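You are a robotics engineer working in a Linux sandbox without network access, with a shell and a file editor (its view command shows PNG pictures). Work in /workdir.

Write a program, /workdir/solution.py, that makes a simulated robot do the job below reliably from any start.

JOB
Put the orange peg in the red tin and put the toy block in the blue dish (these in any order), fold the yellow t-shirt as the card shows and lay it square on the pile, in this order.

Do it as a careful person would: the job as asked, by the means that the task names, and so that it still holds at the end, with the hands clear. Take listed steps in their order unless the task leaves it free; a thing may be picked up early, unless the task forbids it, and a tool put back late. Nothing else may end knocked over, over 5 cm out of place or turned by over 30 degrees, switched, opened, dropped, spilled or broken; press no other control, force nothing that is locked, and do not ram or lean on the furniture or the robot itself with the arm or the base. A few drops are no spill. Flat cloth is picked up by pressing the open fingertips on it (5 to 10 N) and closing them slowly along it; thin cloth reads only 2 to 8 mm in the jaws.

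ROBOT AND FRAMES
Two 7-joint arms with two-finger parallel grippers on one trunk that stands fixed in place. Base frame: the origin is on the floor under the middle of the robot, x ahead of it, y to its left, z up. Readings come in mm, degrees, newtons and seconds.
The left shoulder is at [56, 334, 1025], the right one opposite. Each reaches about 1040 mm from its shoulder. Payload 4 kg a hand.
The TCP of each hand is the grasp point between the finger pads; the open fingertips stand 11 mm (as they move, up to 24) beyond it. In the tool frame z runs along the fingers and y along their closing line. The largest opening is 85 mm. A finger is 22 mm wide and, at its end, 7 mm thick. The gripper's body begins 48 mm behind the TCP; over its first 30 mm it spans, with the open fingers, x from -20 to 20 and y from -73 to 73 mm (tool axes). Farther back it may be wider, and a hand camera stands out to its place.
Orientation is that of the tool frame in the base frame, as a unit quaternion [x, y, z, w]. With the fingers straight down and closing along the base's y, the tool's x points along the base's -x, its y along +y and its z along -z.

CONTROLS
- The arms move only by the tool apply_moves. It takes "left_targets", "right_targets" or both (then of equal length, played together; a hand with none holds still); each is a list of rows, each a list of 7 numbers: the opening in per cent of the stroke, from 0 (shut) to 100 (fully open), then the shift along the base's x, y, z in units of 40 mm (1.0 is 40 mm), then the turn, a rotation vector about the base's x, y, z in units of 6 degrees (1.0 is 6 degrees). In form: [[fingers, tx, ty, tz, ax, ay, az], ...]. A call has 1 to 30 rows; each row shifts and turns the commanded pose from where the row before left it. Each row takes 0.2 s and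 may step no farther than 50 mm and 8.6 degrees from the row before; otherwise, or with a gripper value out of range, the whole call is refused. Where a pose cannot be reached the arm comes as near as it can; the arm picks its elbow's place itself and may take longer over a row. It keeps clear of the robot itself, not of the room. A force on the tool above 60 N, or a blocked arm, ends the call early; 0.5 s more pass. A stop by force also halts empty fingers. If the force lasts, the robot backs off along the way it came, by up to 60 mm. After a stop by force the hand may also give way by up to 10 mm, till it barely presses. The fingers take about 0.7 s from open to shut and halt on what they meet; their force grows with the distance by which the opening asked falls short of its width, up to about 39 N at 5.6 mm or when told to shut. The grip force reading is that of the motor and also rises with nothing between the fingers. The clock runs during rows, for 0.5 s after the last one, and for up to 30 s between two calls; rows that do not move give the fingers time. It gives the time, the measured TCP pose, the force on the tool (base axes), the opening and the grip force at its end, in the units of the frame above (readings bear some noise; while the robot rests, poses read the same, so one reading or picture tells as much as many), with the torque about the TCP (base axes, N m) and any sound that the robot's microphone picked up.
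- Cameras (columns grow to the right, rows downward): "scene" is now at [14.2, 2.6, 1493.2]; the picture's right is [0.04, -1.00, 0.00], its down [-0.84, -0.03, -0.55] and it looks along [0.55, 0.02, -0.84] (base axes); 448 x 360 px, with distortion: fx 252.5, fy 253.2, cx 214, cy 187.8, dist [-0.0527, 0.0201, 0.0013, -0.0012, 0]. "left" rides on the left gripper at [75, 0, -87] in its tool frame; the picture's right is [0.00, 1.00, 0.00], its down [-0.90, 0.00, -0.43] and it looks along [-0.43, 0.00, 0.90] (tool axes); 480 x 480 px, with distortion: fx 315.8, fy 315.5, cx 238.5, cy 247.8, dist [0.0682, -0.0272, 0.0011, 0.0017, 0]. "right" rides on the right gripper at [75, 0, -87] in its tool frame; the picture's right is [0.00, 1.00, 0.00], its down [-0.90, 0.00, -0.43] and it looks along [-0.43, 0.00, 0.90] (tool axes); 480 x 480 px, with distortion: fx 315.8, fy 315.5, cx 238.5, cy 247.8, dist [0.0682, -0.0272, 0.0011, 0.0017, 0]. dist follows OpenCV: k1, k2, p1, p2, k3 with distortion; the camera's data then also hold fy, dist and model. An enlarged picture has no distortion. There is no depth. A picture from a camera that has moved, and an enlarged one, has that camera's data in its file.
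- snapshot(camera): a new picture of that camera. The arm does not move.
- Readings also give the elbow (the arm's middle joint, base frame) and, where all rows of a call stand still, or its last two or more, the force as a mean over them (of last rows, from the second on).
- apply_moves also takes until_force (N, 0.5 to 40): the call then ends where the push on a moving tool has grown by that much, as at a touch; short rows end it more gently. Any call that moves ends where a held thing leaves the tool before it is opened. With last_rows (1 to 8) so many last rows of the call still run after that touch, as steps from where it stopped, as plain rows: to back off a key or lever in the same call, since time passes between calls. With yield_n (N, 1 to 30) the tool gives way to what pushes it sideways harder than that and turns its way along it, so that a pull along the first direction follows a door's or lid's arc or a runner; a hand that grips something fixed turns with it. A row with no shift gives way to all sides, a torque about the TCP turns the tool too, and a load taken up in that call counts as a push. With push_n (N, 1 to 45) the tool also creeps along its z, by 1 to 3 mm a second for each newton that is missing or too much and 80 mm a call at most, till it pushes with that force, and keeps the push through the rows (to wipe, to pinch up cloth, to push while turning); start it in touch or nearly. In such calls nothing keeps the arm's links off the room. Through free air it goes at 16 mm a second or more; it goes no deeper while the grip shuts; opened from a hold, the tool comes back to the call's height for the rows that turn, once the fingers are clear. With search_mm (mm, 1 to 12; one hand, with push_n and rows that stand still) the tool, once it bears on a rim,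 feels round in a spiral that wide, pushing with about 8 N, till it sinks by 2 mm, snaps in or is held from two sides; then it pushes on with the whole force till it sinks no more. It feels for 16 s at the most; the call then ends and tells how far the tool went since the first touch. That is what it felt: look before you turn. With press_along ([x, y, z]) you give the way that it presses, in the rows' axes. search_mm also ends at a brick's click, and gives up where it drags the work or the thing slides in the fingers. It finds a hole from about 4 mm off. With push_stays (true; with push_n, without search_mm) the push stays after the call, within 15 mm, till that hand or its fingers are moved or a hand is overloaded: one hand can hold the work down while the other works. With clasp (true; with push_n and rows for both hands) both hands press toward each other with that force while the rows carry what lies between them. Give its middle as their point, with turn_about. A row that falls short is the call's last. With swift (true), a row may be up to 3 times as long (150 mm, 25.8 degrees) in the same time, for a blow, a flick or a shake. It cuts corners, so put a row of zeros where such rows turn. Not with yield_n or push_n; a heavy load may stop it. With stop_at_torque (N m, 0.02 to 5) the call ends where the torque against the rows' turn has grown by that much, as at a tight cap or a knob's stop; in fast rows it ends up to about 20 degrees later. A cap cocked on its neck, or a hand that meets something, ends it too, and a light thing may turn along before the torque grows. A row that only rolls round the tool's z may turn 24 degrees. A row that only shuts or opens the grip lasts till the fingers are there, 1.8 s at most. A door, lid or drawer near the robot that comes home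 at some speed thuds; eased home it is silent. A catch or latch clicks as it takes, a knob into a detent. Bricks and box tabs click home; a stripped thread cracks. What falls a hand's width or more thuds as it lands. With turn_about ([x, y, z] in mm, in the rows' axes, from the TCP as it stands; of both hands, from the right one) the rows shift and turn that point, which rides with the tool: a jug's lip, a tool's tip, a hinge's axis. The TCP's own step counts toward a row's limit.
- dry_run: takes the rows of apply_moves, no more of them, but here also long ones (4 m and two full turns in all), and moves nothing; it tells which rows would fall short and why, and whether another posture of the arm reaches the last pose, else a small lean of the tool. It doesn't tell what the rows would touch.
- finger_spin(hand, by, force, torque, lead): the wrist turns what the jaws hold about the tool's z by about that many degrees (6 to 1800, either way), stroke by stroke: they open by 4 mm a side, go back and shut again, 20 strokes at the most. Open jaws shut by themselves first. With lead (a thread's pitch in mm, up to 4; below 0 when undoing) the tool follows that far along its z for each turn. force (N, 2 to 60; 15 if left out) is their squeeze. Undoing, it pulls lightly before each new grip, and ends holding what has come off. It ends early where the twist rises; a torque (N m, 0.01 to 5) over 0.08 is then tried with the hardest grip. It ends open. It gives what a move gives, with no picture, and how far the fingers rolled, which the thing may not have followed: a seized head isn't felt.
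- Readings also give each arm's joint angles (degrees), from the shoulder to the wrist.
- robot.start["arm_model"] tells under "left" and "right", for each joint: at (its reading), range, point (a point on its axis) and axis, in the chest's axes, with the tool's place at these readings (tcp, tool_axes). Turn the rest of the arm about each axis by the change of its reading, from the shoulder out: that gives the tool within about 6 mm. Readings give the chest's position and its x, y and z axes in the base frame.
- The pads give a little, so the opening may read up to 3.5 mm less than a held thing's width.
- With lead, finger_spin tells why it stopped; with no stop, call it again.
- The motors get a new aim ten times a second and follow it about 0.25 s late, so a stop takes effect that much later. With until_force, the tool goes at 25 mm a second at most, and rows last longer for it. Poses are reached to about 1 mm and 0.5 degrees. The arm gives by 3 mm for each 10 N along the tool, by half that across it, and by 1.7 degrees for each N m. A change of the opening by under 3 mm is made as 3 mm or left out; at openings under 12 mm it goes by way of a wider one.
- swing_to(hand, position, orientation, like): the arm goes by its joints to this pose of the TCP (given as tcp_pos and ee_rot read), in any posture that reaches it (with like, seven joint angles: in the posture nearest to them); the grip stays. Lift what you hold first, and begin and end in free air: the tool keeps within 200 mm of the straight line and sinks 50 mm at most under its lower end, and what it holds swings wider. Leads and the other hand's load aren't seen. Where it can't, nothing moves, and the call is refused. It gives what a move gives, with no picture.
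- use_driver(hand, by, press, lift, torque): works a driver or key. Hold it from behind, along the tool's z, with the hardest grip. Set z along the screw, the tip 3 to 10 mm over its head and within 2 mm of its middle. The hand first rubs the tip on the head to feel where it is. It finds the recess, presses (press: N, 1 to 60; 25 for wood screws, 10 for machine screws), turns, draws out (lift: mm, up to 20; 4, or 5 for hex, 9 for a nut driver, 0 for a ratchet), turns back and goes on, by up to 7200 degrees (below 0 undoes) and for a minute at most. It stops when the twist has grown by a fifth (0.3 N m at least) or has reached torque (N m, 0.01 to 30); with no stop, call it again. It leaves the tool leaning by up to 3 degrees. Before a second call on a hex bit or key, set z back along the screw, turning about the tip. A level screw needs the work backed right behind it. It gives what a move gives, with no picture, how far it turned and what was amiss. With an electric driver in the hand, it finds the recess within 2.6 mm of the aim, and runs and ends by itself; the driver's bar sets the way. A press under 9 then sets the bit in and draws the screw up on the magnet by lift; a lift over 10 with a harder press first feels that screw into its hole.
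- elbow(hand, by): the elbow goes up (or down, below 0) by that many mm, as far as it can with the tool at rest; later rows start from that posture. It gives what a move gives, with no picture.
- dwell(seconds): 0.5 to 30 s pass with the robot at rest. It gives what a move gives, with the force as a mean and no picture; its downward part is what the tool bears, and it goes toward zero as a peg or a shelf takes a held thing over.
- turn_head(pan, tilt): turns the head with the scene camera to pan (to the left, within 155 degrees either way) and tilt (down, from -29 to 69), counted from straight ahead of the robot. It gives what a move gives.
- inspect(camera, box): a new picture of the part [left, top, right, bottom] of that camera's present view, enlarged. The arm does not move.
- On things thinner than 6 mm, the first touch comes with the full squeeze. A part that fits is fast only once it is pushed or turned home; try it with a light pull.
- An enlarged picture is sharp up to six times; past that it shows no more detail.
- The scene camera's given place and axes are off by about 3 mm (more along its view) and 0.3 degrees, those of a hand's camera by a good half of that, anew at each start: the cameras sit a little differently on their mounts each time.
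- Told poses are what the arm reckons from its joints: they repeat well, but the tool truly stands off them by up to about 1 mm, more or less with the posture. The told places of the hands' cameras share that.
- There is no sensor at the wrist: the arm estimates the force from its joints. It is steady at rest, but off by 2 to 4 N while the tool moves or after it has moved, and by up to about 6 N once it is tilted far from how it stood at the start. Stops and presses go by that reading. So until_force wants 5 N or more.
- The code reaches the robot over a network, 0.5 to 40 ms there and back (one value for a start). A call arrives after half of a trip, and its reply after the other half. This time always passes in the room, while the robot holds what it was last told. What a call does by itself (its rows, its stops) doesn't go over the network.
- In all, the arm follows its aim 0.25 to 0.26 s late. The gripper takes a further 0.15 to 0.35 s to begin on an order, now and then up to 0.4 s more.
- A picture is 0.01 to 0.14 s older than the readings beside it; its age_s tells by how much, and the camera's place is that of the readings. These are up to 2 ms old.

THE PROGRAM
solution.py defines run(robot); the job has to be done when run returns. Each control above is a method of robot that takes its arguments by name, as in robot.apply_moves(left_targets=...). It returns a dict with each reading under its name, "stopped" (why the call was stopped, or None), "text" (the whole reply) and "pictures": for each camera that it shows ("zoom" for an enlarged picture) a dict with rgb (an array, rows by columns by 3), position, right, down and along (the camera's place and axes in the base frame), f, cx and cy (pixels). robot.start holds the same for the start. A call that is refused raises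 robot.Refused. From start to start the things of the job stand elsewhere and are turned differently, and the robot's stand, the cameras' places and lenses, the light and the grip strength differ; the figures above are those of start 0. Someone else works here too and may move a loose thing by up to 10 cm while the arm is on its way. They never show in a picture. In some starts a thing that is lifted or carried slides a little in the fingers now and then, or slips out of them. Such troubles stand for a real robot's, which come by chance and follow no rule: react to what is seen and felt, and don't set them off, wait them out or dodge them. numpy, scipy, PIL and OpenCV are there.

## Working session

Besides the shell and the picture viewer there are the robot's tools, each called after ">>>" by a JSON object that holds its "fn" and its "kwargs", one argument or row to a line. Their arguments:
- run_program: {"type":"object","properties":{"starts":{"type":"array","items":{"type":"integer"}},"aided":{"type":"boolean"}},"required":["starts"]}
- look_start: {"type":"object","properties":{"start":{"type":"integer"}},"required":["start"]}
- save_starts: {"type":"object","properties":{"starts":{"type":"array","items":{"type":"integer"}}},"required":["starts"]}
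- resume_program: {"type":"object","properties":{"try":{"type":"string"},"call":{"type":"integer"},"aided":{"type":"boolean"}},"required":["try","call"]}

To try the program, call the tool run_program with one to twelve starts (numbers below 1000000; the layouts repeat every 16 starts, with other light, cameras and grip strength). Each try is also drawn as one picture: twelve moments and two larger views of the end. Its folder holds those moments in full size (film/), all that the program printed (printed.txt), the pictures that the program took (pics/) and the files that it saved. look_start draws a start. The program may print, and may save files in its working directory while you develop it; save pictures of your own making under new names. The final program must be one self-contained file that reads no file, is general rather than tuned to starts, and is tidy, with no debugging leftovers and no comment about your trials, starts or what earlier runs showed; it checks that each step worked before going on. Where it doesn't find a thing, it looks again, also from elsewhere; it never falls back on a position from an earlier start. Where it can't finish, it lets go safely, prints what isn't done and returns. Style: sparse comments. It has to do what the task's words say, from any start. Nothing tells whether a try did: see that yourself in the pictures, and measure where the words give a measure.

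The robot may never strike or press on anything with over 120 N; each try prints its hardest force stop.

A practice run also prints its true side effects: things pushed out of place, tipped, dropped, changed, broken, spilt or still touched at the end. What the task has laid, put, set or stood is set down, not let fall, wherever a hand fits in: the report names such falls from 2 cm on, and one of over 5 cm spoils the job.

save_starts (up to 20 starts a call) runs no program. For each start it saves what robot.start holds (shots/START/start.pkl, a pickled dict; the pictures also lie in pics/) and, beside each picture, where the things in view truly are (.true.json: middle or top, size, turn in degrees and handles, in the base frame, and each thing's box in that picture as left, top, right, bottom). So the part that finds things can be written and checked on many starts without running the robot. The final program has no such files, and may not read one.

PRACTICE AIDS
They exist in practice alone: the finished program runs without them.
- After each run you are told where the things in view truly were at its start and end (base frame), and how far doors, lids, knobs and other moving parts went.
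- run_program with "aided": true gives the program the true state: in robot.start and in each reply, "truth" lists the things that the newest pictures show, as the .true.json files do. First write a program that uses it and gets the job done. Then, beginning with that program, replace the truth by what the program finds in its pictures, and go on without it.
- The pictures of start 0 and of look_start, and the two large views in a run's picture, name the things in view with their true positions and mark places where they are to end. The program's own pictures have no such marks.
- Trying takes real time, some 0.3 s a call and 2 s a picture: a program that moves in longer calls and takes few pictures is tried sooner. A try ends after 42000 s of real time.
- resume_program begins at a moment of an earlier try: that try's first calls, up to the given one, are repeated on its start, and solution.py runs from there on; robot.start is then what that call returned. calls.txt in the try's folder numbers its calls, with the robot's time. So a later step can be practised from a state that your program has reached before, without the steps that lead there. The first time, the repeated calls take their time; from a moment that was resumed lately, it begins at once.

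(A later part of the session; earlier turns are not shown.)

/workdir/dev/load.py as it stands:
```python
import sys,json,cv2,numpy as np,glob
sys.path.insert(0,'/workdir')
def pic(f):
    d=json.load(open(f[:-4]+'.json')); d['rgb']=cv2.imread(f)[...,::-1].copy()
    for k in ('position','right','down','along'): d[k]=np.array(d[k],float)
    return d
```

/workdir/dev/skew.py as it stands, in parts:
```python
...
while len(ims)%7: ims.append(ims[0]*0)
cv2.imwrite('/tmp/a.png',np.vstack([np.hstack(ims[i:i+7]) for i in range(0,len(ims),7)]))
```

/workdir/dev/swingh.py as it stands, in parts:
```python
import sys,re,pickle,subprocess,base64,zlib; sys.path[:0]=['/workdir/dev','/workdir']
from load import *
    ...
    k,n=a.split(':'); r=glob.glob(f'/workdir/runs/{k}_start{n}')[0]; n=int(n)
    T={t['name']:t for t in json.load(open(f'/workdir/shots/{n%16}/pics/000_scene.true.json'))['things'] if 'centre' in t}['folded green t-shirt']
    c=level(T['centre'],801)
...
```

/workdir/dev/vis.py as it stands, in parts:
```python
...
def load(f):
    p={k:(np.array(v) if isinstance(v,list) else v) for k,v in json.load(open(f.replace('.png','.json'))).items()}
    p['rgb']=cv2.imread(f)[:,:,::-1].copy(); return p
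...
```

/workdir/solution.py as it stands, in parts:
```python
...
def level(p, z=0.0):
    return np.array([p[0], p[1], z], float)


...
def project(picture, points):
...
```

>>> {"fn": "run_program", "kwargs": {
  "starts": [214,215,216,217,218,219,220,221,222,223,224,227]
}}

```text
start 214: the program ran to its end; ended at 372 s after 227 calls; force stops 0; side effects: none; picture: runs/142_start214/film.png
truly, at the start (base frame, mm): orange peg middle [560.0, 444.0, 748.0], turned 9.0 degrees; red tin top [655.0, 335.0, 744.0], turned -90.0 degrees; toy block middle [776.0, -267.0, 756.0], turned 148.0 degrees; blue dish top [695.0, -420.0, 744.0], turned -90.0 degrees; yellow t-shirt middle [625.0, -10.0, 742.0], its own corners (two of the hem, then the upper outer ends) [[420.0, 141.0, 742.0], [420.0, -161.0, 743.0], [726.0, -240.0, 743.0], [726.0, 220.0, 743.0]], the middle of its top edge [805.0, -10.0, 742.0], 100% lying open; folded green t-shirt middle [530.0, -380.0, 791.0], turned -90.0 degrees; folded cream t-shirt middle [532.0, -375.0, 770.0], turned -89.0 degrees; folded blue t-shirt middle [527.0, -381.0, 750.0], turned -91.0 degrees; red tin middle [655.0, 335.0, 760.0], turned -90.0 degrees; blue dish middle [695.0, -420.0, 750.0], turned -90.0 degrees
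truly, at the end (base frame, mm): orange peg middle [657.0, 334.0, 752.0], turned 4.0 degrees; red tin top [655.0, 335.0, 744.0], turned -90.0 degrees; toy block middle [693.0, -420.0, 760.0], turned 172.0 degrees; blue dish top [695.0, -420.0, 744.0], turned -90.0 degrees; yellow t-shirt middle [524.0, -383.0, 813.0], its own corners (two of the hem, then the upper outer ends) [[609.0, -348.0, 814.0], [613.0, -398.0, 817.0], [527.0, -339.0, 813.0], [554.0, -400.0, 811.0]], the middle of its top edge [618.0, -385.0, 811.0], 26% lying open; folded green t-shirt middle [531.0, -380.0, 791.0], turned -90.0 degrees; folded cream t-shirt middle [532.0, -375.0, 770.0], turned -89.0 degrees; folded blue t-shirt middle [527.0, -381.0, 750.0], turned -91.0 degrees; blue dish middle [695.0, -420.0, 750.0], turned -90.0 degrees; red tin middle [655.0, 335.0, 760.0], turned -90.0 degrees

start 215: the program ran to its end; ended at 365 s after 226 calls; force stops 0; side effects: none; picture: runs/142_start215/film.png
truly, at the start (base frame, mm): orange peg middle [493.0, 303.0, 748.0], turned -118.0 degrees; red tin top [614.0, 363.0, 744.0], turned 75.0 degrees; toy block middle [586.0, -161.0, 756.0], turned 158.0 degrees; blue dish top [695.0, -370.0, 744.0], turned -90.0 degrees; yellow t-shirt middle [625.0, 40.0, 742.0], its own corners (two of the hem, then the upper outer ends) [[420.0, 191.0, 742.0], [420.0, -111.0, 743.0], [726.0, -190.0, 743.0], [726.0, 270.0, 743.0]], the middle of its top edge [805.0, 40.0, 742.0], 100% lying open; folded green t-shirt middle [531.0, -330.0, 791.0], turned -90.0 degrees; folded cream t-shirt middle [532.0, -325.0, 770.0], turned -89.0 degrees; folded blue t-shirt middle [527.0, -331.0, 750.0], turned -91.0 degrees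; red tin middle [614.0, 363.0, 760.0], turned 75.0 degrees
truly, at the end (base frame, mm): orange peg middle [620.0, 360.0, 752.0], turned 180.0 degrees; red tin top [614.0, 363.0, 744.0], turned 75.0 degrees; toy block middle [695.0, -369.0, 760.0], turned 177.0 degrees; blue dish top [695.0, -370.0, 744.0], turned -90.0 degrees; yellow t-shirt middle [521.0, -334.0, 814.0], its own corners (two of the hem, then the upper outer ends) [[605.0, -307.0, 810.0], [602.0, -376.0, 809.0], [529.0, -294.0, 809.0], [538.0, -369.0, 813.0]], the middle of its top edge [620.0, -343.0, 803.0], 27% lying open; folded green t-shirt middle [531.0, -330.0, 791.0], turned -90.0 degrees; folded cream t-shirt middle [532.0, -325.0, 770.0], turned -89.0 degrees; folded blue t-shirt middle [527.0, -331.0, 750.0], turned -91.0 degrees; red tin middle [614.0, 363.0, 760.0], turned 75.0 degrees; blue dish middle [695.0, -370.0, 750.0], turned -90.0 degrees

start 216: the program ran to its end; ended at 355 s after 228 calls; force stops 0; side effects: none; picture: runs/142_start216/film.png
truly, at the start (base frame, mm): orange peg middle [476.0, 276.0, 748.0], turned -175.0 degrees; red tin top [655.0, 335.0, 744.0], turned -90.0 degrees; toy block middle [749.0, -312.0, 756.0], turned 1.0 degrees; blue dish top [695.0, -420.0, 744.0], turned -90.0 degrees; yellow t-shirt middle [625.0, -10.0, 742.0], its own corners (two of the hem, then the upper outer ends) [[420.0, 141.0, 742.0], [420.0, -161.0, 743.0], [726.0, -240.0, 743.0], [726.0, 220.0, 743.0]], the middle of its top edge [805.0, -10.0, 742.0], 100% lying open; folded green t-shirt middle [530.0, -380.0, 791.0], turned -90.0 degrees; folded cream t-shirt middle [532.0, -375.0, 770.0], turned -89.0 degrees; folded blue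 t-shirt middle [527.0, -381.0, 750.0], turned -91.0 degrees; red tin middle [655.0, 335.0, 760.0], turned -90.0 degrees; blue dish middle [695.0, -420.0, 750.0], turned -90.0 degrees
truly, at the end (base frame, mm): orange peg middle [659.0, 334.0, 752.0], turned -176.0 degrees; red tin top [655.0, 335.0, 744.0], turned -90.0 degrees; toy block middle [695.0, -422.0, 760.0], turned -98.0 degrees; blue dish top [695.0, -420.0, 744.0], turned -90.0 degrees; yellow t-shirt middle [522.0, -382.0, 812.0], its own corners (two of the hem, then the upper outer ends) [[617.0, -344.0, 810.0], [619.0, -431.0, 812.0], [519.0, -332.0, 809.0], [533.0, -430.0, 813.0]], the middle of its top edge [613.0, -389.0, 807.0], 30% lying open; folded green t-shirt middle [530.0, -380.0, 791.0], turned -90.0 degrees; folded cream t-shirt middle [532.0, -375.0, 770.0], turned -89.0 degrees; folded blue t-shirt middle [527.0, -381.0, 750.0], turned -91.0 degrees; blue dish middle [695.0, -420.0, 750.0], turned -90.0 degrees; red tin middle [655.0, 335.0, 760.0], turned -90.0 degrees

start 217: the program ran to its end; ended at 367 s after 226 calls; force stops 0; side effects: none; picture: runs/142_start217/film.png
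truly, at the start (base frame, mm): orange peg middle [451.0, 206.0, 748.0], turned -103.0 degrees; red tin top [655.0, 285.0, 744.0], turned -90.0 degrees; toy block middle [728.0, -354.0, 756.0], turned 131.0 degrees; blue dish top [695.0, -470.0, 744.0], turned -90.0 degrees; yellow t-shirt middle [626.0, -39.0, 742.0], its own corners (two of the hem, then the upper outer ends) [[418.0, 107.0, 742.0], [424.0, -194.0, 742.0], [732.0, -267.0, 743.0], [722.0, 193.0, 743.0]], the middle of its top edge [806.0, -35.0, 742.0], 100% lying open; folded green t-shirt middle [530.0, -430.0, 791.0], turned -90.0 degrees; folded cream t-shirt middle [532.0, -425.0, 770.0], turned -89.0 degrees; folded blue t-shirt middle [527.0, -431.0, 750.0], turned -91.0 degrees; red tin middle [655.0, 285.0, 760.0], turned -90.0 degrees; blue dish middle [695.0, -470.0, 750.0], turned -90.0 degrees
truly, at the end (base frame, mm): orange peg middle [665.0, 283.0, 752.0], turned 171.0 degrees; red tin top [655.0, 285.0, 744.0], turned -90.0 degrees; toy block middle [695.0, -470.0, 760.0], turned 78.0 degrees; blue dish top [695.0, -470.0, 744.0], turned -90.0 degrees; yellow t-shirt middle [517.0, -432.0, 812.0], its own corners (two of the hem, then the upper outer ends) [[602.0, -410.0, 810.0], [594.0, -455.0, 809.0], [522.0, -392.0, 810.0], [532.0, -471.0, 814.0]], the middle of its top edge [615.0, -428.0, 808.0], 27% lying open; folded green t-shirt middle [531.0, -430.0, 791.0], turned -90.0 degrees; folded cream t-shirt middle [532.0, -425.0, 770.0], turned -89.0 degrees; folded blue t-shirt middle [527.0, -431.0, 750.0], turned -91.0 degrees; blue dish middle [695.0, -470.0, 750.0], turned -90.0 degrees; red tin middle [655.0, 285.0, 760.0], turned -90.0 degrees

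start 218: the program ran to its end; ended at 373 s after 227 calls; force stops 0; side effects: none; picture: runs/142_start218/film.png
truly, at the start (base frame, mm): orange peg middle [478.0, 402.0, 748.0], turned 177.0 degrees; red tin top [655.0, 285.0, 744.0], turned -90.0 degrees; toy block middle [766.0, -326.0, 756.0], turned 104.0 degrees; blue dish top [695.0, -470.0, 744.0], turned -90.0 degrees; yellow t-shirt middle [639.0, -38.0, 742.0], its own corners (two of the hem, then the upper outer ends) [[437.0, 116.0, 742.0], [431.0, -185.0, 742.0], [735.0, -270.0, 743.0], [744.0, 190.0, 743.0]], the middle of its top edge [819.0, -42.0, 742.0], 100% lying open; red tin middle [655.0, 285.0, 760.0], turned -90.0 degrees; folded green t-shirt middle [530.0, -430.0, 791.0], turned -90.0 degrees; folded cream t-shirt middle [532.0, -425.0, 770.0], turned -89.0 degrees; folded blue t-shirt middle [527.0, -431.0, 750.0], turned -91.0 degrees; blue dish middle [695.0, -470.0, 750.0], turned -90.0 degrees
truly, at the end (base frame, mm): orange peg middle [659.0, 283.0, 752.0], turned 171.0 degrees; red tin top [655.0, 285.0, 744.0], turned -90.0 degrees; toy block middle [696.0, -470.0, 760.0], turned 78.0 degrees; blue dish top [695.0, -470.0, 744.0], turned -90.0 degrees; yellow t-shirt middle [518.0, -430.0, 813.0], its own corners (two of the hem, then the upper outer ends) [[600.0, -402.0, 811.0], [588.0, -454.0, 816.0], [529.0, -391.0, 810.0], [544.0, -478.0, 817.0]], the middle of its top edge [613.0, -433.0, 810.0], 27% lying open; folded green t-shirt middle [531.0, -430.0, 791.0], turned -90.0 degrees; folded cream t-shirt middle [532.0, -425.0, 770.0], turned -89.0 degrees; folded blue t-shirt middle [527.0, -431.0, 750.0], turned -91.0 degrees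; blue dish middle [695.0, -470.0, 750.0], turned -90.0 degrees; red tin middle [655.0, 285.0, 760.0], turned -90.0 degrees

start 219: the program ran to its end; ended at 374 s after 227 calls; force stops 0; side effects: none; picture: runs/142_start219/film.png
truly, at the start (base frame, mm): orange peg middle [473.0, 322.0, 748.0], turned -24.0 degrees; red tin top [655.0, 385.0, 744.0], turned -90.0 degrees; toy block middle [561.0, -155.0, 756.0], turned -71.0 degrees; blue dish top [770.0, -289.0, 744.0], turned 100.0 degrees; yellow t-shirt middle [625.0, 40.0, 742.0], its own corners (two of the hem, then the upper outer ends) [[420.0, 191.0, 742.0], [420.0, -111.0, 743.0], [726.0, -190.0, 743.0], [726.0, 270.0, 743.0]], the middle of its top edge [805.0, 40.0, 742.0], 100% lying open; folded green t-shirt middle [530.0, -330.0, 791.0], turned -90.0 degrees; folded cream t-shirt middle [532.0, -325.0, 770.0], turned -89.0 degrees; red tin middle [655.0, 385.0, 760.0], turned -90.0 degrees; folded blue t-shirt middle [527.0, -331.0, 750.0], turned -91.0 degrees; blue dish middle [770.0, -289.0, 750.0], turned 100.0 degrees
truly, at the end (base frame, mm): orange peg middle [657.0, 383.0, 752.0], turned 9.0 degrees; red tin top [655.0, 385.0, 744.0], turned -90.0 degrees; toy block middle [769.0, -290.0, 760.0], turned -86.0 degrees; blue dish top [770.0, -289.0, 744.0], turned 100.0 degrees; yellow t-shirt middle [518.0, -331.0, 812.0], its own corners (two of the hem, then the upper outer ends) [[595.0, -308.0, 810.0], [602.0, -363.0, 811.0], [542.0, -296.0, 810.0], [533.0, -372.0, 816.0]], the middle of its top edge [614.0, -326.0, 805.0], 28% lying open; folded green t-shirt middle [531.0, -330.0, 791.0], turned -90.0 degrees; folded cream t-shirt middle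 [532.0, -325.0, 770.0], turned -89.0 degrees; folded blue t-shirt middle [527.0, -331.0, 750.0], turned -91.0 degrees; red tin middle [655.0, 385.0, 760.0], turned -90.0 degrees

start 220: the program ran to its end; ended at 418 s after 246 calls; force stops 0; side effects: none; picture: runs/142_start220/film.png
truly, at the start (base frame, mm): orange peg middle [522.0, 347.0, 748.0], turned -69.0 degrees; red tin top [655.0, 385.0, 744.0], turned -90.0 degrees; toy block middle [722.0, -219.0, 756.0], turned 92.0 degrees; blue dish top [744.0, -325.0, 744.0], turned -180.0 degrees; yellow t-shirt middle [624.0, 67.0, 742.0], its own corners (two of the hem, then the upper outer ends) [[415.0, 213.0, 742.0], [422.0, -88.0, 742.0], [730.0, -161.0, 743.0], [720.0, 300.0, 743.0]], the middle of its top edge [804.0, 71.0, 742.0], 100% lying open; red tin middle [655.0, 385.0, 760.0], turned -90.0 degrees; folded green t-shirt middle [546.0, -338.0, 791.0], turned -86.0 degrees; folded cream t-shirt middle [546.0, -330.0, 770.0], turned -85.0 degrees; folded blue t-shirt middle [542.0, -338.0, 750.0], turned -87.0 degrees
truly, at the end (base frame, mm): orange peg middle [657.0, 384.0, 752.0], turned 3.0 degrees; red tin top [655.0, 385.0, 744.0], turned -90.0 degrees; toy block middle [745.0, -326.0, 760.0], turned 1.0 degrees; blue dish top [744.0, -325.0, 744.0], turned -180.0 degrees; yellow t-shirt middle [533.0, -335.0, 813.0], its own corners (two of the hem, then the upper outer ends) [[622.0, -307.0, 810.0], [609.0, -358.0, 812.0], [527.0, -295.0, 810.0], [548.0, -368.0, 812.0]], the middle of its top edge [627.0, -328.0, 808.0], 27% lying open; folded green t-shirt middle [546.0, -338.0, 791.0], turned -86.0 degrees; folded cream t-shirt middle [547.0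, -330.0, 770.0], turned -85.0 degrees; folded blue t-shirt middle [542.0, -338.0, 750.0], turned -87.0 degrees; red tin middle [655.0, 385.0, 760.0], turned -90.0 degrees

start 221: the program ran to its end; ended at 382 s after 229 calls; force stops 0; side effects: none; picture: runs/142_start221/film.png
truly, at the start (base frame, mm): orange peg middle [599.0, 328.0, 748.0], turned 24.0 degrees; red tin top [568.0, 482.0, 744.0], turned -106.0 degrees; toy block middle [725.0, -206.0, 756.0], turned 108.0 degrees; blue dish top [695.0, -320.0, 744.0], turned -90.0 degrees; yellow t-shirt middle [625.0, 90.0, 742.0], its own corners (two of the hem, then the upper outer ends) [[420.0, 241.0, 742.0], [420.0, -61.0, 743.0], [726.0, -140.0, 743.0], [726.0, 320.0, 743.0]], the middle of its top edge [805.0, 90.0, 742.0], 100% lying open; red tin middle [568.0, 482.0, 760.0], turned -106.0 degrees; folded green t-shirt middle [530.0, -280.0, 791.0], turned -90.0 degrees; folded cream t-shirt middle [532.0, -275.0, 770.0], turned -89.0 degrees
truly, at the end (base frame, mm): orange peg middle [570.0, 481.0, 752.0], turned 14.0 degrees; red tin top [568.0, 482.0, 744.0], turned -106.0 degrees; toy block middle [693.0, -323.0, 760.0], turned -179.0 degrees; blue dish top [695.0, -320.0, 744.0], turned -90.0 degrees; yellow t-shirt middle [515.0, -283.0, 813.0], its own corners (two of the hem, then the upper outer ends) [[594.0, -258.0, 815.0], [583.0, -331.0, 811.0], [529.0, -241.0, 810.0], [526.0, -333.0, 815.0]], the middle of its top edge [612.0, -287.0, 805.0], 27% lying open; red tin middle [568.0, 482.0, 760.0], turned -106.0 degrees; folded green t-shirt middle [531.0, -280.0, 791.0], turned -90.0 degrees; folded cream t-shirt middle [532.0, -275.0, 770.0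], turned -89.0 degrees; folded blue t-shirt middle [527.0, -281.0, 750.0], turned -91.0 degrees; blue dish middle [695.0, -320.0, 750.0], turned -90.0 degrees

start 222: the program ran to its end; ended at 378 s after 229 calls; force stops 0; side effects: none; picture: runs/142_start222/film.png
truly, at the start (base frame, mm): orange peg middle [550.0, 394.0, 748.0], turned -68.0 degrees; red tin top [655.0, 435.0, 744.0], turned -90.0 degrees; toy block middle [727.0, -188.0, 756.0], turned 77.0 degrees; blue dish top [695.0, -320.0, 744.0], turned -90.0 degrees; yellow t-shirt middle [622.0, 119.0, 742.0], its own corners (two of the hem, then the upper outer ends) [[415.0, 267.0, 742.0], [419.0, -34.0, 742.0], [726.0, -110.0, 743.0], [720.0, 350.0, 743.0]], the middle of its top edge [802.0, 121.0, 742.0], 100% lying open; red tin middle [655.0, 435.0, 760.0], turned -90.0 degrees; folded green t-shirt middle [530.0, -280.0, 791.0], turned -90.0 degrees; folded cream t-shirt middle [532.0, -275.0, 770.0], turned -89.0 degrees; folded blue t-shirt middle [527.0, -281.0, 750.0], turned -91.0 degrees
truly, at the end (base frame, mm): orange peg middle [658.0, 436.0, 752.0], turned 6.0 degrees; red tin top [655.0, 435.0, 744.0], turned -90.0 degrees; toy block middle [694.0, -319.0, 760.0], turned 91.0 degrees; blue dish top [695.0, -320.0, 744.0], turned -90.0 degrees; yellow t-shirt middle [517.0, -281.0, 813.0], its own corners (two of the hem, then the upper outer ends) [[613.0, -248.0, 816.0], [599.0, -323.0, 809.0], [523.0, -248.0, 809.0], [516.0, -325.0, 816.0]], the middle of its top edge [607.0, -279.0, 818.0], 27% lying open; red tin middle [655.0, 435.0, 760.0], turned -90.0 degrees; folded green t-shirt middle [531.0, -280.0, 791.0], turned -90.0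 degrees; folded cream t-shirt middle [532.0, -275.0, 770.0], turned -89.0 degrees; folded blue t-shirt middle [527.0, -281.0, 750.0], turned -91.0 degrees; blue dish middle [695.0, -320.0, 750.0], turned -90.0 degrees

start 223: the program ran to its end; ended at 373 s after 227 calls; force stops 0; side effects: none; picture: runs/142_start223/film.png
truly, at the start (base frame, mm): orange peg middle [517.0, 438.0, 748.0], turned 131.0 degrees; red tin top [655.0, 385.0, 744.0], turned -90.0 degrees; toy block middle [728.0, -273.0, 756.0], turned -43.0 degrees; blue dish top [695.0, -370.0, 744.0], turned -90.0 degrees; yellow t-shirt middle [633.0, 58.0, 742.0], its own corners (two of the hem, then the upper outer ends) [[441.0, 224.0, 742.0], [416.0, -76.0, 742.0], [715.0, -180.0, 743.0], [752.0, 279.0, 743.0]], the middle of its top edge [812.0, 43.0, 742.0], 100% lying open; folded green t-shirt middle [531.0, -330.0, 791.0], turned -90.0 degrees; folded cream t-shirt middle [532.0, -325.0, 770.0], turned -89.0 degrees; folded blue t-shirt middle [527.0, -331.0, 750.0], turned -91.0 degrees; blue dish middle [695.0, -370.0, 750.0], turned -90.0 degrees; red tin middle [655.0, 385.0, 760.0], turned -90.0 degrees
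truly, at the end (base frame, mm): orange peg middle [657.0, 382.0, 752.0], turned -174.0 degrees; red tin top [655.0, 385.0, 744.0], turned -90.0 degrees; toy block middle [695.0, -370.0, 760.0], turned -93.0 degrees; blue dish top [695.0, -370.0, 744.0], turned -90.0 degrees; yellow t-shirt middle [514.0, -333.0, 814.0], its own corners (two of the hem, then the upper outer ends) [[600.0, -317.0, 811.0], [597.0, -373.0, 813.0], [525.0, -292.0, 810.0], [538.0, -366.0, 816.0]], the middle of its top edge [607.0, -337.0, 816.0], 26% lying open; folded green t-shirt middle [531.0, -330.0, 791.0], turned -90.0 degrees; folded cream t-shirt middle [532.0, -325.0, 770.0], turned -89.0 degrees; folded blue t-shirt middle [527.0, -331.0, 750.0], turned -91.0 degrees; red tin middle [655.0, 385.0, 760.0], turned -90.0 degrees; blue dish middle [695.0, -370.0, 750.0], turned -90.0 degrees

start 224: the program ran to its end; ended at 369 s after 228 calls; force stops 0; side effects: none; picture: runs/142_start224/film.png
truly, at the start (base frame, mm): orange peg middle [529.0, 347.0, 748.0], turned -12.0 degrees; red tin top [655.0, 435.0, 744.0], turned -90.0 degrees; toy block middle [752.0, -198.0, 756.0], turned -147.0 degrees; blue dish top [695.0, -320.0, 744.0], turned -90.0 degrees; yellow t-shirt middle [640.0, 113.0, 742.0], its own corners (two of the hem, then the upper outer ends) [[443.0, 274.0, 742.0], [427.0, -27.0, 742.0], [729.0, -123.0, 743.0], [753.0, 337.0, 743.0]], the middle of its top edge [820.0, 103.0, 742.0], 100% lying open; red tin middle [655.0, 435.0, 760.0], turned -90.0 degrees; folded green t-shirt middle [530.0, -280.0, 791.0], turned -90.0 degrees; folded cream t-shirt middle [532.0, -275.0, 770.0], turned -89.0 degrees; folded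 blue t-shirt middle [527.0, -281.0, 750.0], turned -91.0 degrees
truly, at the end (base frame, mm): orange peg middle [655.0, 435.0, 752.0], turned 12.0 degrees; red tin top [655.0, 435.0, 744.0], turned -90.0 degrees; toy block middle [695.0, -321.0, 760.0], turned -179.0 degrees; blue dish top [695.0, -320.0, 744.0], turned -90.0 degrees; yellow t-shirt middle [518.0, -283.0, 812.0], its own corners (two of the hem, then the upper outer ends) [[595.0, -253.0, 810.0], [609.0, -324.0, 810.0], [522.0, -246.0, 806.0], [528.0, -332.0, 814.0]], the middle of its top edge [613.0, -281.0, 808.0], 28% lying open; red tin middle [655.0, 435.0, 760.0], turned -90.0 degrees; folded green t-shirt middle [531.0, -280.0, 791.0], turned -90.0 degrees; folded cream t-shirt middle [532.0, -275.0, 770.0], turned -89.0 degrees; folded blue t-shirt middle [527.0, -281.0, 750.0], turned -91.0 degrees; blue dish middle [695.0, -320.0, 750.0], turned -90.0 degrees

start 227: the program ran to its end; ended at 370 s after 224 calls; force stops 0; side effects: none; picture: runs/142_start227/film.png
truly, at the start (base frame, mm): orange peg middle [500.0, 358.0, 748.0], turned 108.0 degrees; red tin top [705.0, 385.0, 744.0], turned -90.0 degrees; toy block middle [663.0, -162.0, 756.0], turned 6.0 degrees; blue dish top [745.0, -370.0, 744.0], turned -90.0 degrees; yellow t-shirt middle [688.0, 54.0, 742.0], its own corners (two of the hem, then the upper outer ends) [[482.0, 203.0, 742.0], [484.0, -98.0, 743.0], [790.0, -176.0, 743.0], [787.0, 285.0, 743.0]], the middle of its top edge [868.0, 55.0, 742.0], 100% lying open; folded green t-shirt middle [580.0, -330.0, 791.0], turned -90.0 degrees; folded cream t-shirt middle [582.0, -325.0, 770.0], turned -89.0 degrees; folded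 blue t-shirt middle [577.0, -331.0, 750.0], turned -91.0 degrees; red tin middle [705.0, 385.0, 760.0], turned -90.0 degrees
truly, at the end (base frame, mm): orange peg middle [709.0, 381.0, 752.0], turned -172.0 degrees; red tin top [705.0, 385.0, 744.0], turned -90.0 degrees; toy block middle [741.0, -371.0, 760.0], turned 87.0 degrees; blue dish top [745.0, -370.0, 744.0], turned -90.0 degrees; yellow t-shirt middle [574.0, -329.0, 812.0], its own corners (two of the hem, then the upper outer ends) [[657.0, -305.0, 810.0], [660.0, -363.0, 811.0], [583.0, -289.0, 810.0], [589.0, -376.0, 814.0]], the middle of its top edge [674.0, -342.0, 806.0], 28% lying open; folded green t-shirt middle [581.0, -330.0, 791.0], turned -90.0 degrees; folded cream t-shirt middle [582.0, -325.0, 770.0], turned -89.0 degrees; folded blue t-shirt middle [577.0, -331.0, 750.0], turned -91.0 degrees; red tin middle [705.0, 385.0, 760.0], turned -90.0 degrees; blue dish middle [745.0, -370.0, 750.0], turned -90.0 degrees
```

```bash
cd /workdir && python3 dev/fin2.py 142; python3 dev/big.py 142:214 142:215 142:216 142:217 142:218 142:219; cp /tmp/b.png /tmp/d.png; python3 dev/big.py 142:220 142:221 142:222 142:223 142:224 142:227; for r in runs/142_*; do echo $r $(ls $r/pics | grep png | sed 's/.*_//; s/.png//; s/zoom/z/; s/left/L/; s/right/R/; s/scene/S/' | tr -d '\n') $(cat $r/printed.txt | wc -c); done
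```

```text
214 near/far/right/left [ -2   0   4 -12] 195 x 171 turn 2 fill 0.90
215 near/far/right/left [-2 -2  3 -1] 194 x 178 turn -2 fill 0.92
216 near/far/right/left [-4 -2  9  1] 193 x 190 turn -2 fill 0.93
217 near/far/right/left [ 0 -6  8  1] 193 x 189 turn 0 fill 0.91
218 near/far/right/left [ 0 -6  1  2] 194 x 180 turn -2 fill 0.91
219 near/far/right/left [ 2 -6 -1  8] 195 x 186 turn 1 fill 0.93
220 near/far/right/left [-1 -7  2  7] 190 x 188 turn 0 fill 0.91
221 near/far/right/left [ 2  0  3 -2] 196 x 178 turn -3 fill 0.92
222 near/far/right/left [ 4 -6  6  6] 190 x 190 turn -4 fill 0.93
223 near/far/right/left [ 6 -8  5  3] 195 x 182 turn -4 fill 0.90
224 near/far/right/left [ 0 -4  3  0] 194 x 183 turn 0 fill 0.92
227 near/far/right/left [-6  2 -1 -1] 195 x 175 turn -1 fill 0.92
runs/142_start214 LRSSzzzLLLLLLzzzRRRRRRzRRzzzzLRzzLzLzzRzRzzzRLRRzRRzzzzzzzzzzRR 0
runs/142_start215 LRSSzzzLLLLLLzzzRRRRRRzRRzzzzLRzzLzLzzRzRzzzRLRRzRRzzzzzzzzzzRR 0
runs/142_start216 LRSSzzzLLLLLLzzzRRRRRRzRRzzzzLRzzLzLzzRzRzzzRLRRzRRzzzzzzzzzzzRR 0
runs/142_start217 LRSSzzzLLLLLLzzzRRRRRRzRRzzzzLRzzLzLzzRzRzzzRLRRzRRzzzzzzzzzzRR 0
runs/142_start218 LRSSzzzLLLLLLzzzRRRRRRzRRzzzzLRzzLzLzzRzRzzzRLRRzRRzzzzzzzzzzRR 0
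runs/142_start219 LRSSzzzLLLLLLzzzRRRRRRzRRzzzzLRzzLzLzzRzRzzzRLRRzRRzzzzzzzzzzRR 0
runs/142_start220 LRSSzzzLLLLLLzzzRRRRRRzRRzzzzLRzzLzLzzRzRzzzzRLRRzRRzzzzzzzzzzRRRR 0
runs/142_start221 LRSSzzzLLLLLLzzzRRRRRRzRRzzzzLRzzLzLzzRzRzzzRLRRzRRzzzzzzzzzzRR 0
runs/142_start222 LRSSzzzLLLLLLzzzRRRRRRzRRzzzzLRzzLzLzzRzRzzzRLRRzRRzzzzzzzzzzRR 0
runs/142_start223 LRSSzzzLLLLLLzzzRRRRRRzRRzzzzLRzzLzLzzRzRzzzRLRRzRRzzzzzzzzzzRR 0
runs/142_start224 LRSSzzzLLLLLLzzzRRRRRRzRRzzzzLRzzLzLzzRzRzzzRLRRzRRzzzzzzzzzzRR 0
runs/142_start227 LRSSzzzLLLLLLzzzRRRRRRzRRzzzzLRzzLzLzzRzRzzzRLRRzRRzzzzzzzzzRR 0
```

View /tmp/d.png

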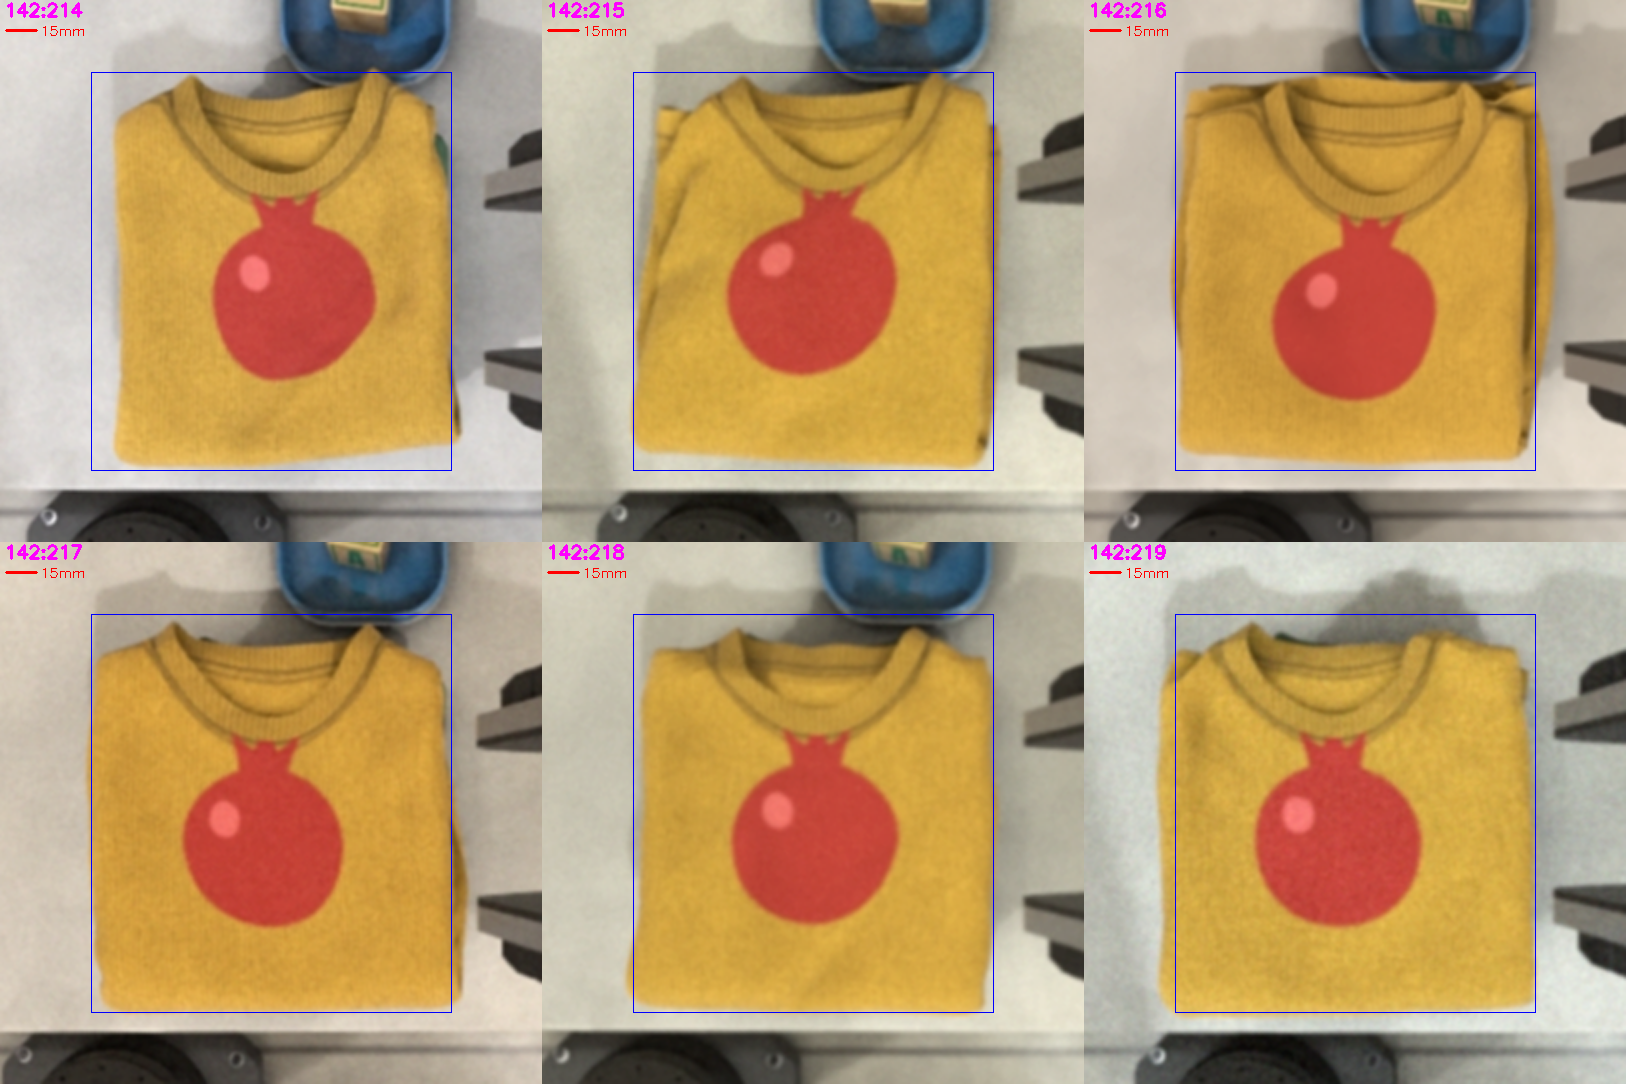

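View /tmp/b.png

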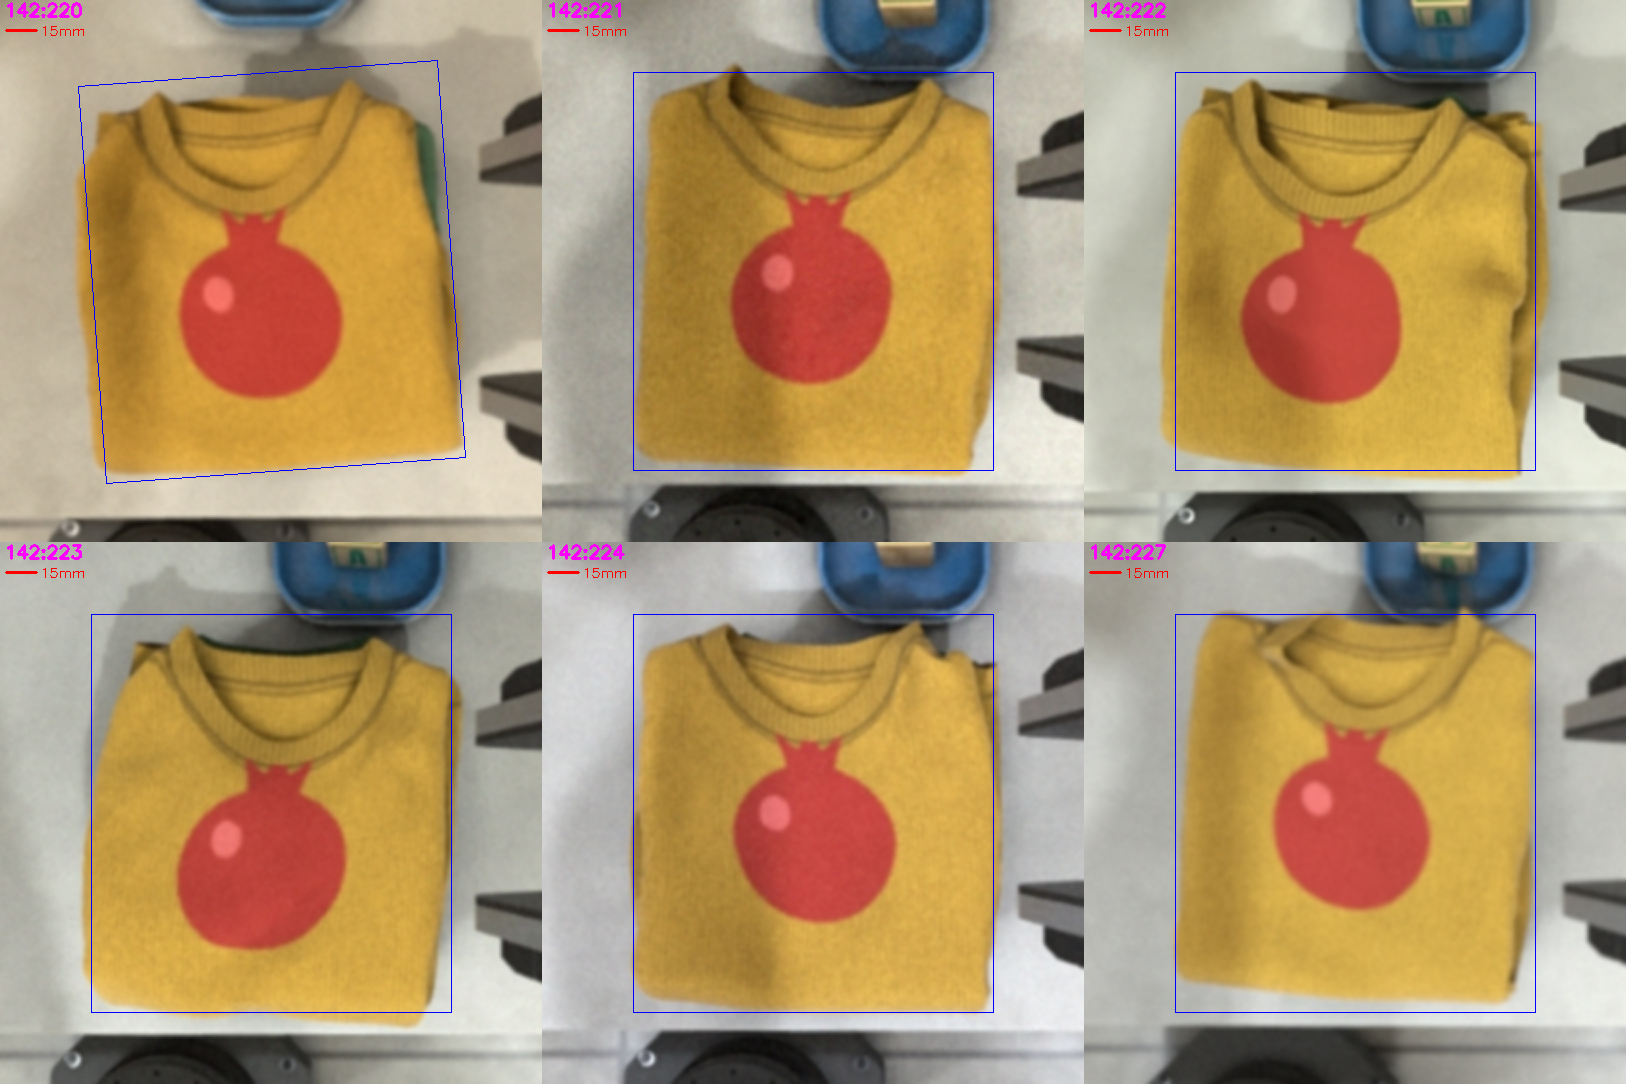

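```bash
cd /workdir && python3 - <<'E'
import sys; sys.path[:0]=['/workdir/dev','/workdir']
from load import *
from solution import *
ims=[]
for n,side in ((215,1),(216,-1),(220,1),(222,-1)):
    T={t['name']:t for t in json.load(open(f'/workdir/shots/{n%16}/pics/000_scene.true.json'))['things'] if 'centre' in t}['folded green t-shirt']
    p=pic(sorted(glob.glob(f'/workdir/runs/142_start{n}/pics/*right.png'))[-1])
    c=level(T['centre'],812)+[65,70*side,0]
    g=np.arange(40,-40,-0.2); P=c+np.stack([*np.meshgrid(g,g,indexing='ij'),np.zeros((400,400))],-1)
    im=cv2.remap(p['rgb'][...,::-1].copy(),project(p,P).astype(np.float32),None,cv2.INTER_CUBIC)
    im=cv2.convertScaleAbs(im,alpha=min(2,235/np.percentile(im[...,2],97)))
    for i in range(0,400,50):
        for j in range(0,400,50): cv2.circle(im,(i,j),1,(255,0,0),-1)
    cv2.putText(im,f'{n}  dots 10 mm',(6,18),0,.6,(255,0,255),2); ims.append(im)
cv2.imwrite('/tmp/a.png',np.hstack(ims))
E
for r in runs/142_*; do echo $r $(awk '$1+0>0{printf "%s",substr($4,1,2)=="ap"?"a":(substr($4,1,2)=="sw"?"w":" ")}' $r/calls.txt | tr -s ' ' | tr ' ' '\n' | awk '{printf "%d,",length}'); done; cmp solution.py dev/final_142.py && cmp solution.py runs/142_start214/solution.py && echo same; grep -n "#\|open(\|print(" solution.py
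```

```text
runs/142_start214 0,4,1,1,2,5,6,1,1,1,2,5,6,1,1,1,1,3,5,6,3,9,3,10,3,9,3,10,5,5,1,9,6,1,1,1,9,2,1,1,3,1,1,1,1,4,8,1,
runs/142_start215 0,4,1,1,2,5,6,1,1,1,2,5,6,1,1,1,1,3,5,6,3,9,3,10,3,9,3,10,5,5,1,9,6,1,1,1,9,2,1,3,1,1,1,1,4,8,1,
runs/142_start216 0,4,1,1,2,5,6,1,1,1,2,5,6,1,1,1,1,3,5,6,3,9,3,10,3,9,3,10,5,5,1,9,6,1,1,1,9,2,1,1,3,1,1,1,1,4,8,1,
runs/142_start217 0,4,1,1,2,5,6,1,1,1,2,5,6,1,1,1,1,3,5,6,3,9,3,10,3,9,3,10,5,5,1,9,6,1,1,1,9,2,1,3,1,1,1,1,4,8,1,
runs/142_start218 0,4,1,1,2,5,6,1,1,1,2,5,6,1,1,1,1,3,5,6,3,9,3,10,3,9,3,10,5,5,1,9,6,1,1,1,9,2,1,1,3,1,1,1,1,4,8,1,
runs/142_start219 0,4,1,1,2,5,6,1,1,1,2,5,6,1,1,1,1,3,5,6,3,9,3,10,3,9,3,10,5,5,1,9,6,1,1,1,9,2,1,1,3,1,1,1,1,4,8,1,
runs/142_start220 0,4,1,1,2,5,6,1,1,1,2,5,6,1,1,1,1,3,5,6,3,9,3,10,3,9,3,10,5,5,5,1,9,6,1,1,1,9,2,1,3,1,1,1,1,4,8,6,6,1,
runs/142_start221 0,4,1,1,2,5,6,1,1,1,2,5,6,1,1,1,1,3,5,6,3,9,3,10,3,9,3,10,5,5,1,9,6,1,1,1,11,2,1,1,3,1,1,1,1,4,8,1,
runs/142_start222 0,4,1,1,2,5,6,1,1,1,2,5,6,1,1,1,1,3,5,6,3,9,3,10,3,9,3,10,5,5,1,9,6,1,1,1,11,2,1,1,3,1,1,1,1,4,8,1,
runs/142_start223 0,4,1,1,2,5,6,1,1,1,2,5,6,1,1,1,1,3,5,6,3,9,3,10,3,9,3,10,5,5,1,9,6,1,1,1,9,2,1,1,3,1,1,1,1,4,8,1,
runs/142_start224 0,4,1,1,2,5,6,1,1,1,2,5,6,1,1,1,1,3,5,6,3,9,3,10,3,9,3,10,5,5,1,9,6,1,1,1,9,2,1,3,1,1,1,1,6,8,1,
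runs/142_start227 0,4,1,1,2,5,6,1,1,1,2,5,6,1,1,1,1,3,5,6,3,9,3,10,3,9,3,10,5,5,1,9,6,1,1,1,9,2,1,3,1,1,1,4,8,1,
same
29:# Geometry
74:# Motion
227:# Seeing
229:# Log ratios (red/green, green/blue) against the white of the table.
404:# Half of a t-shirt's outline: from the hem along the shirt, and out from its middle.
470:# Looking for things
517:        # So near the body the shoulder can flip over; parking restores the posture.
552:# The peg and the block
679:# Handling cloth
755:    # The inner finger stays where it is, so that the shirt isn't dragged.
848:# The t-shirt
921:        # Dragging the hem spreads its corners; the last swing of the jaws tips the collar toward the robot.
1112:        # It is laid only a little short: cloth can't be pushed back, and a long overhang drags the pile along.
1125:        # The fold has landed on top of the pile, where it gets tucked under.
1148:    # The longer the folded shirt, the farther back its hem lies, and the pinch has to take that too.
1291:# The job
1316:        print(f"Not done: {name} ({trouble}).")
```

View /tmp/a.png

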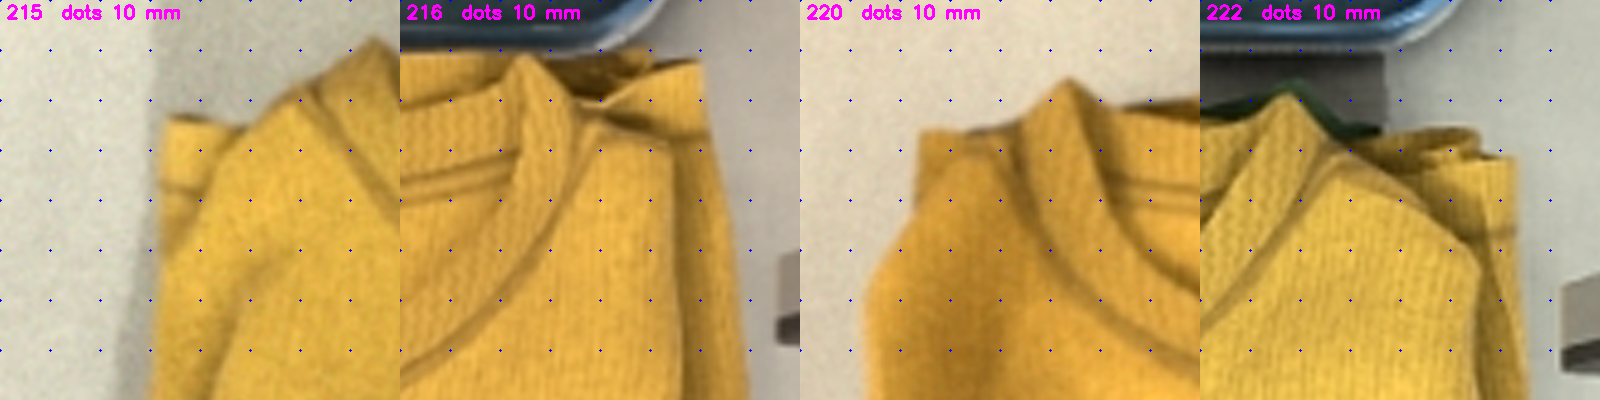

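```bash
cd /workdir && cat dev/shoulders.py; python3 dev/big.py 104:209 104:178 104:190; python3 dev/shoulders.py 117; cp /tmp/a.png /tmp/d.png; ls -la /tmp/[a-d].png
```

```text
import sys; sys.path[:0]=['/workdir/dev','/workdir']
from load import *
from final_104 import *
# usage: shoulders.py RUN,RUN: collar end of the strip, from the hand camera
ims=[]
for r in [r for k in sys.argv[1].split(',') for r in sorted(glob.glob(f'/workdir/runs/{k}*'),key=lambda r:int(r.split('start')[-1]))]:
    for f in sorted(glob.glob(r+'/pics/*right.png')):
        if int(f.split('/')[-1][:3])<150: continue
        p=pic(f)
        if p['position'][2]<1020: continue
        plan=Plan(p,np.array([600,20,0.]),260); c=plan.points(plan.shirt())
        if len(c)<30000: continue
        y=c[:,1].mean(); im=Plan(p,np.array([c[:,0].min()+100,y,0]),110).rgb[::-1,::-1,::-1].copy()
        im=cv2.convertScaleAbs(im,alpha=min(2,225/max(1,np.percentile(im[...,2],97)))); im=cv2.resize(im,(170,170),interpolation=cv2.INTER_AREA)
        cv2.putText(im,r.split('start')[-1],(4,14),0,.45,(255,0,255),1); ims.append(im); break
w=min(9,len(ims))
while len(ims)%w: ims.append(ims[0]*0)
cv2.imwrite('/tmp/a.png',np.vstack([np.hstack(ims[i:i+w]) for i in range(0,len(ims),w)]))
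-rw-r--r-- 1 agent agent 585191 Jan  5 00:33 /tmp/a.png
-rw-r--r-- 1 agent agent 830286 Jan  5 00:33 /tmp/b.png
-rw-r--r-- 1 agent agent 508478 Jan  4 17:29 /tmp/c.png
-rw-r--r-- 1 agent agent 585191 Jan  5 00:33 /tmp/d.png
```

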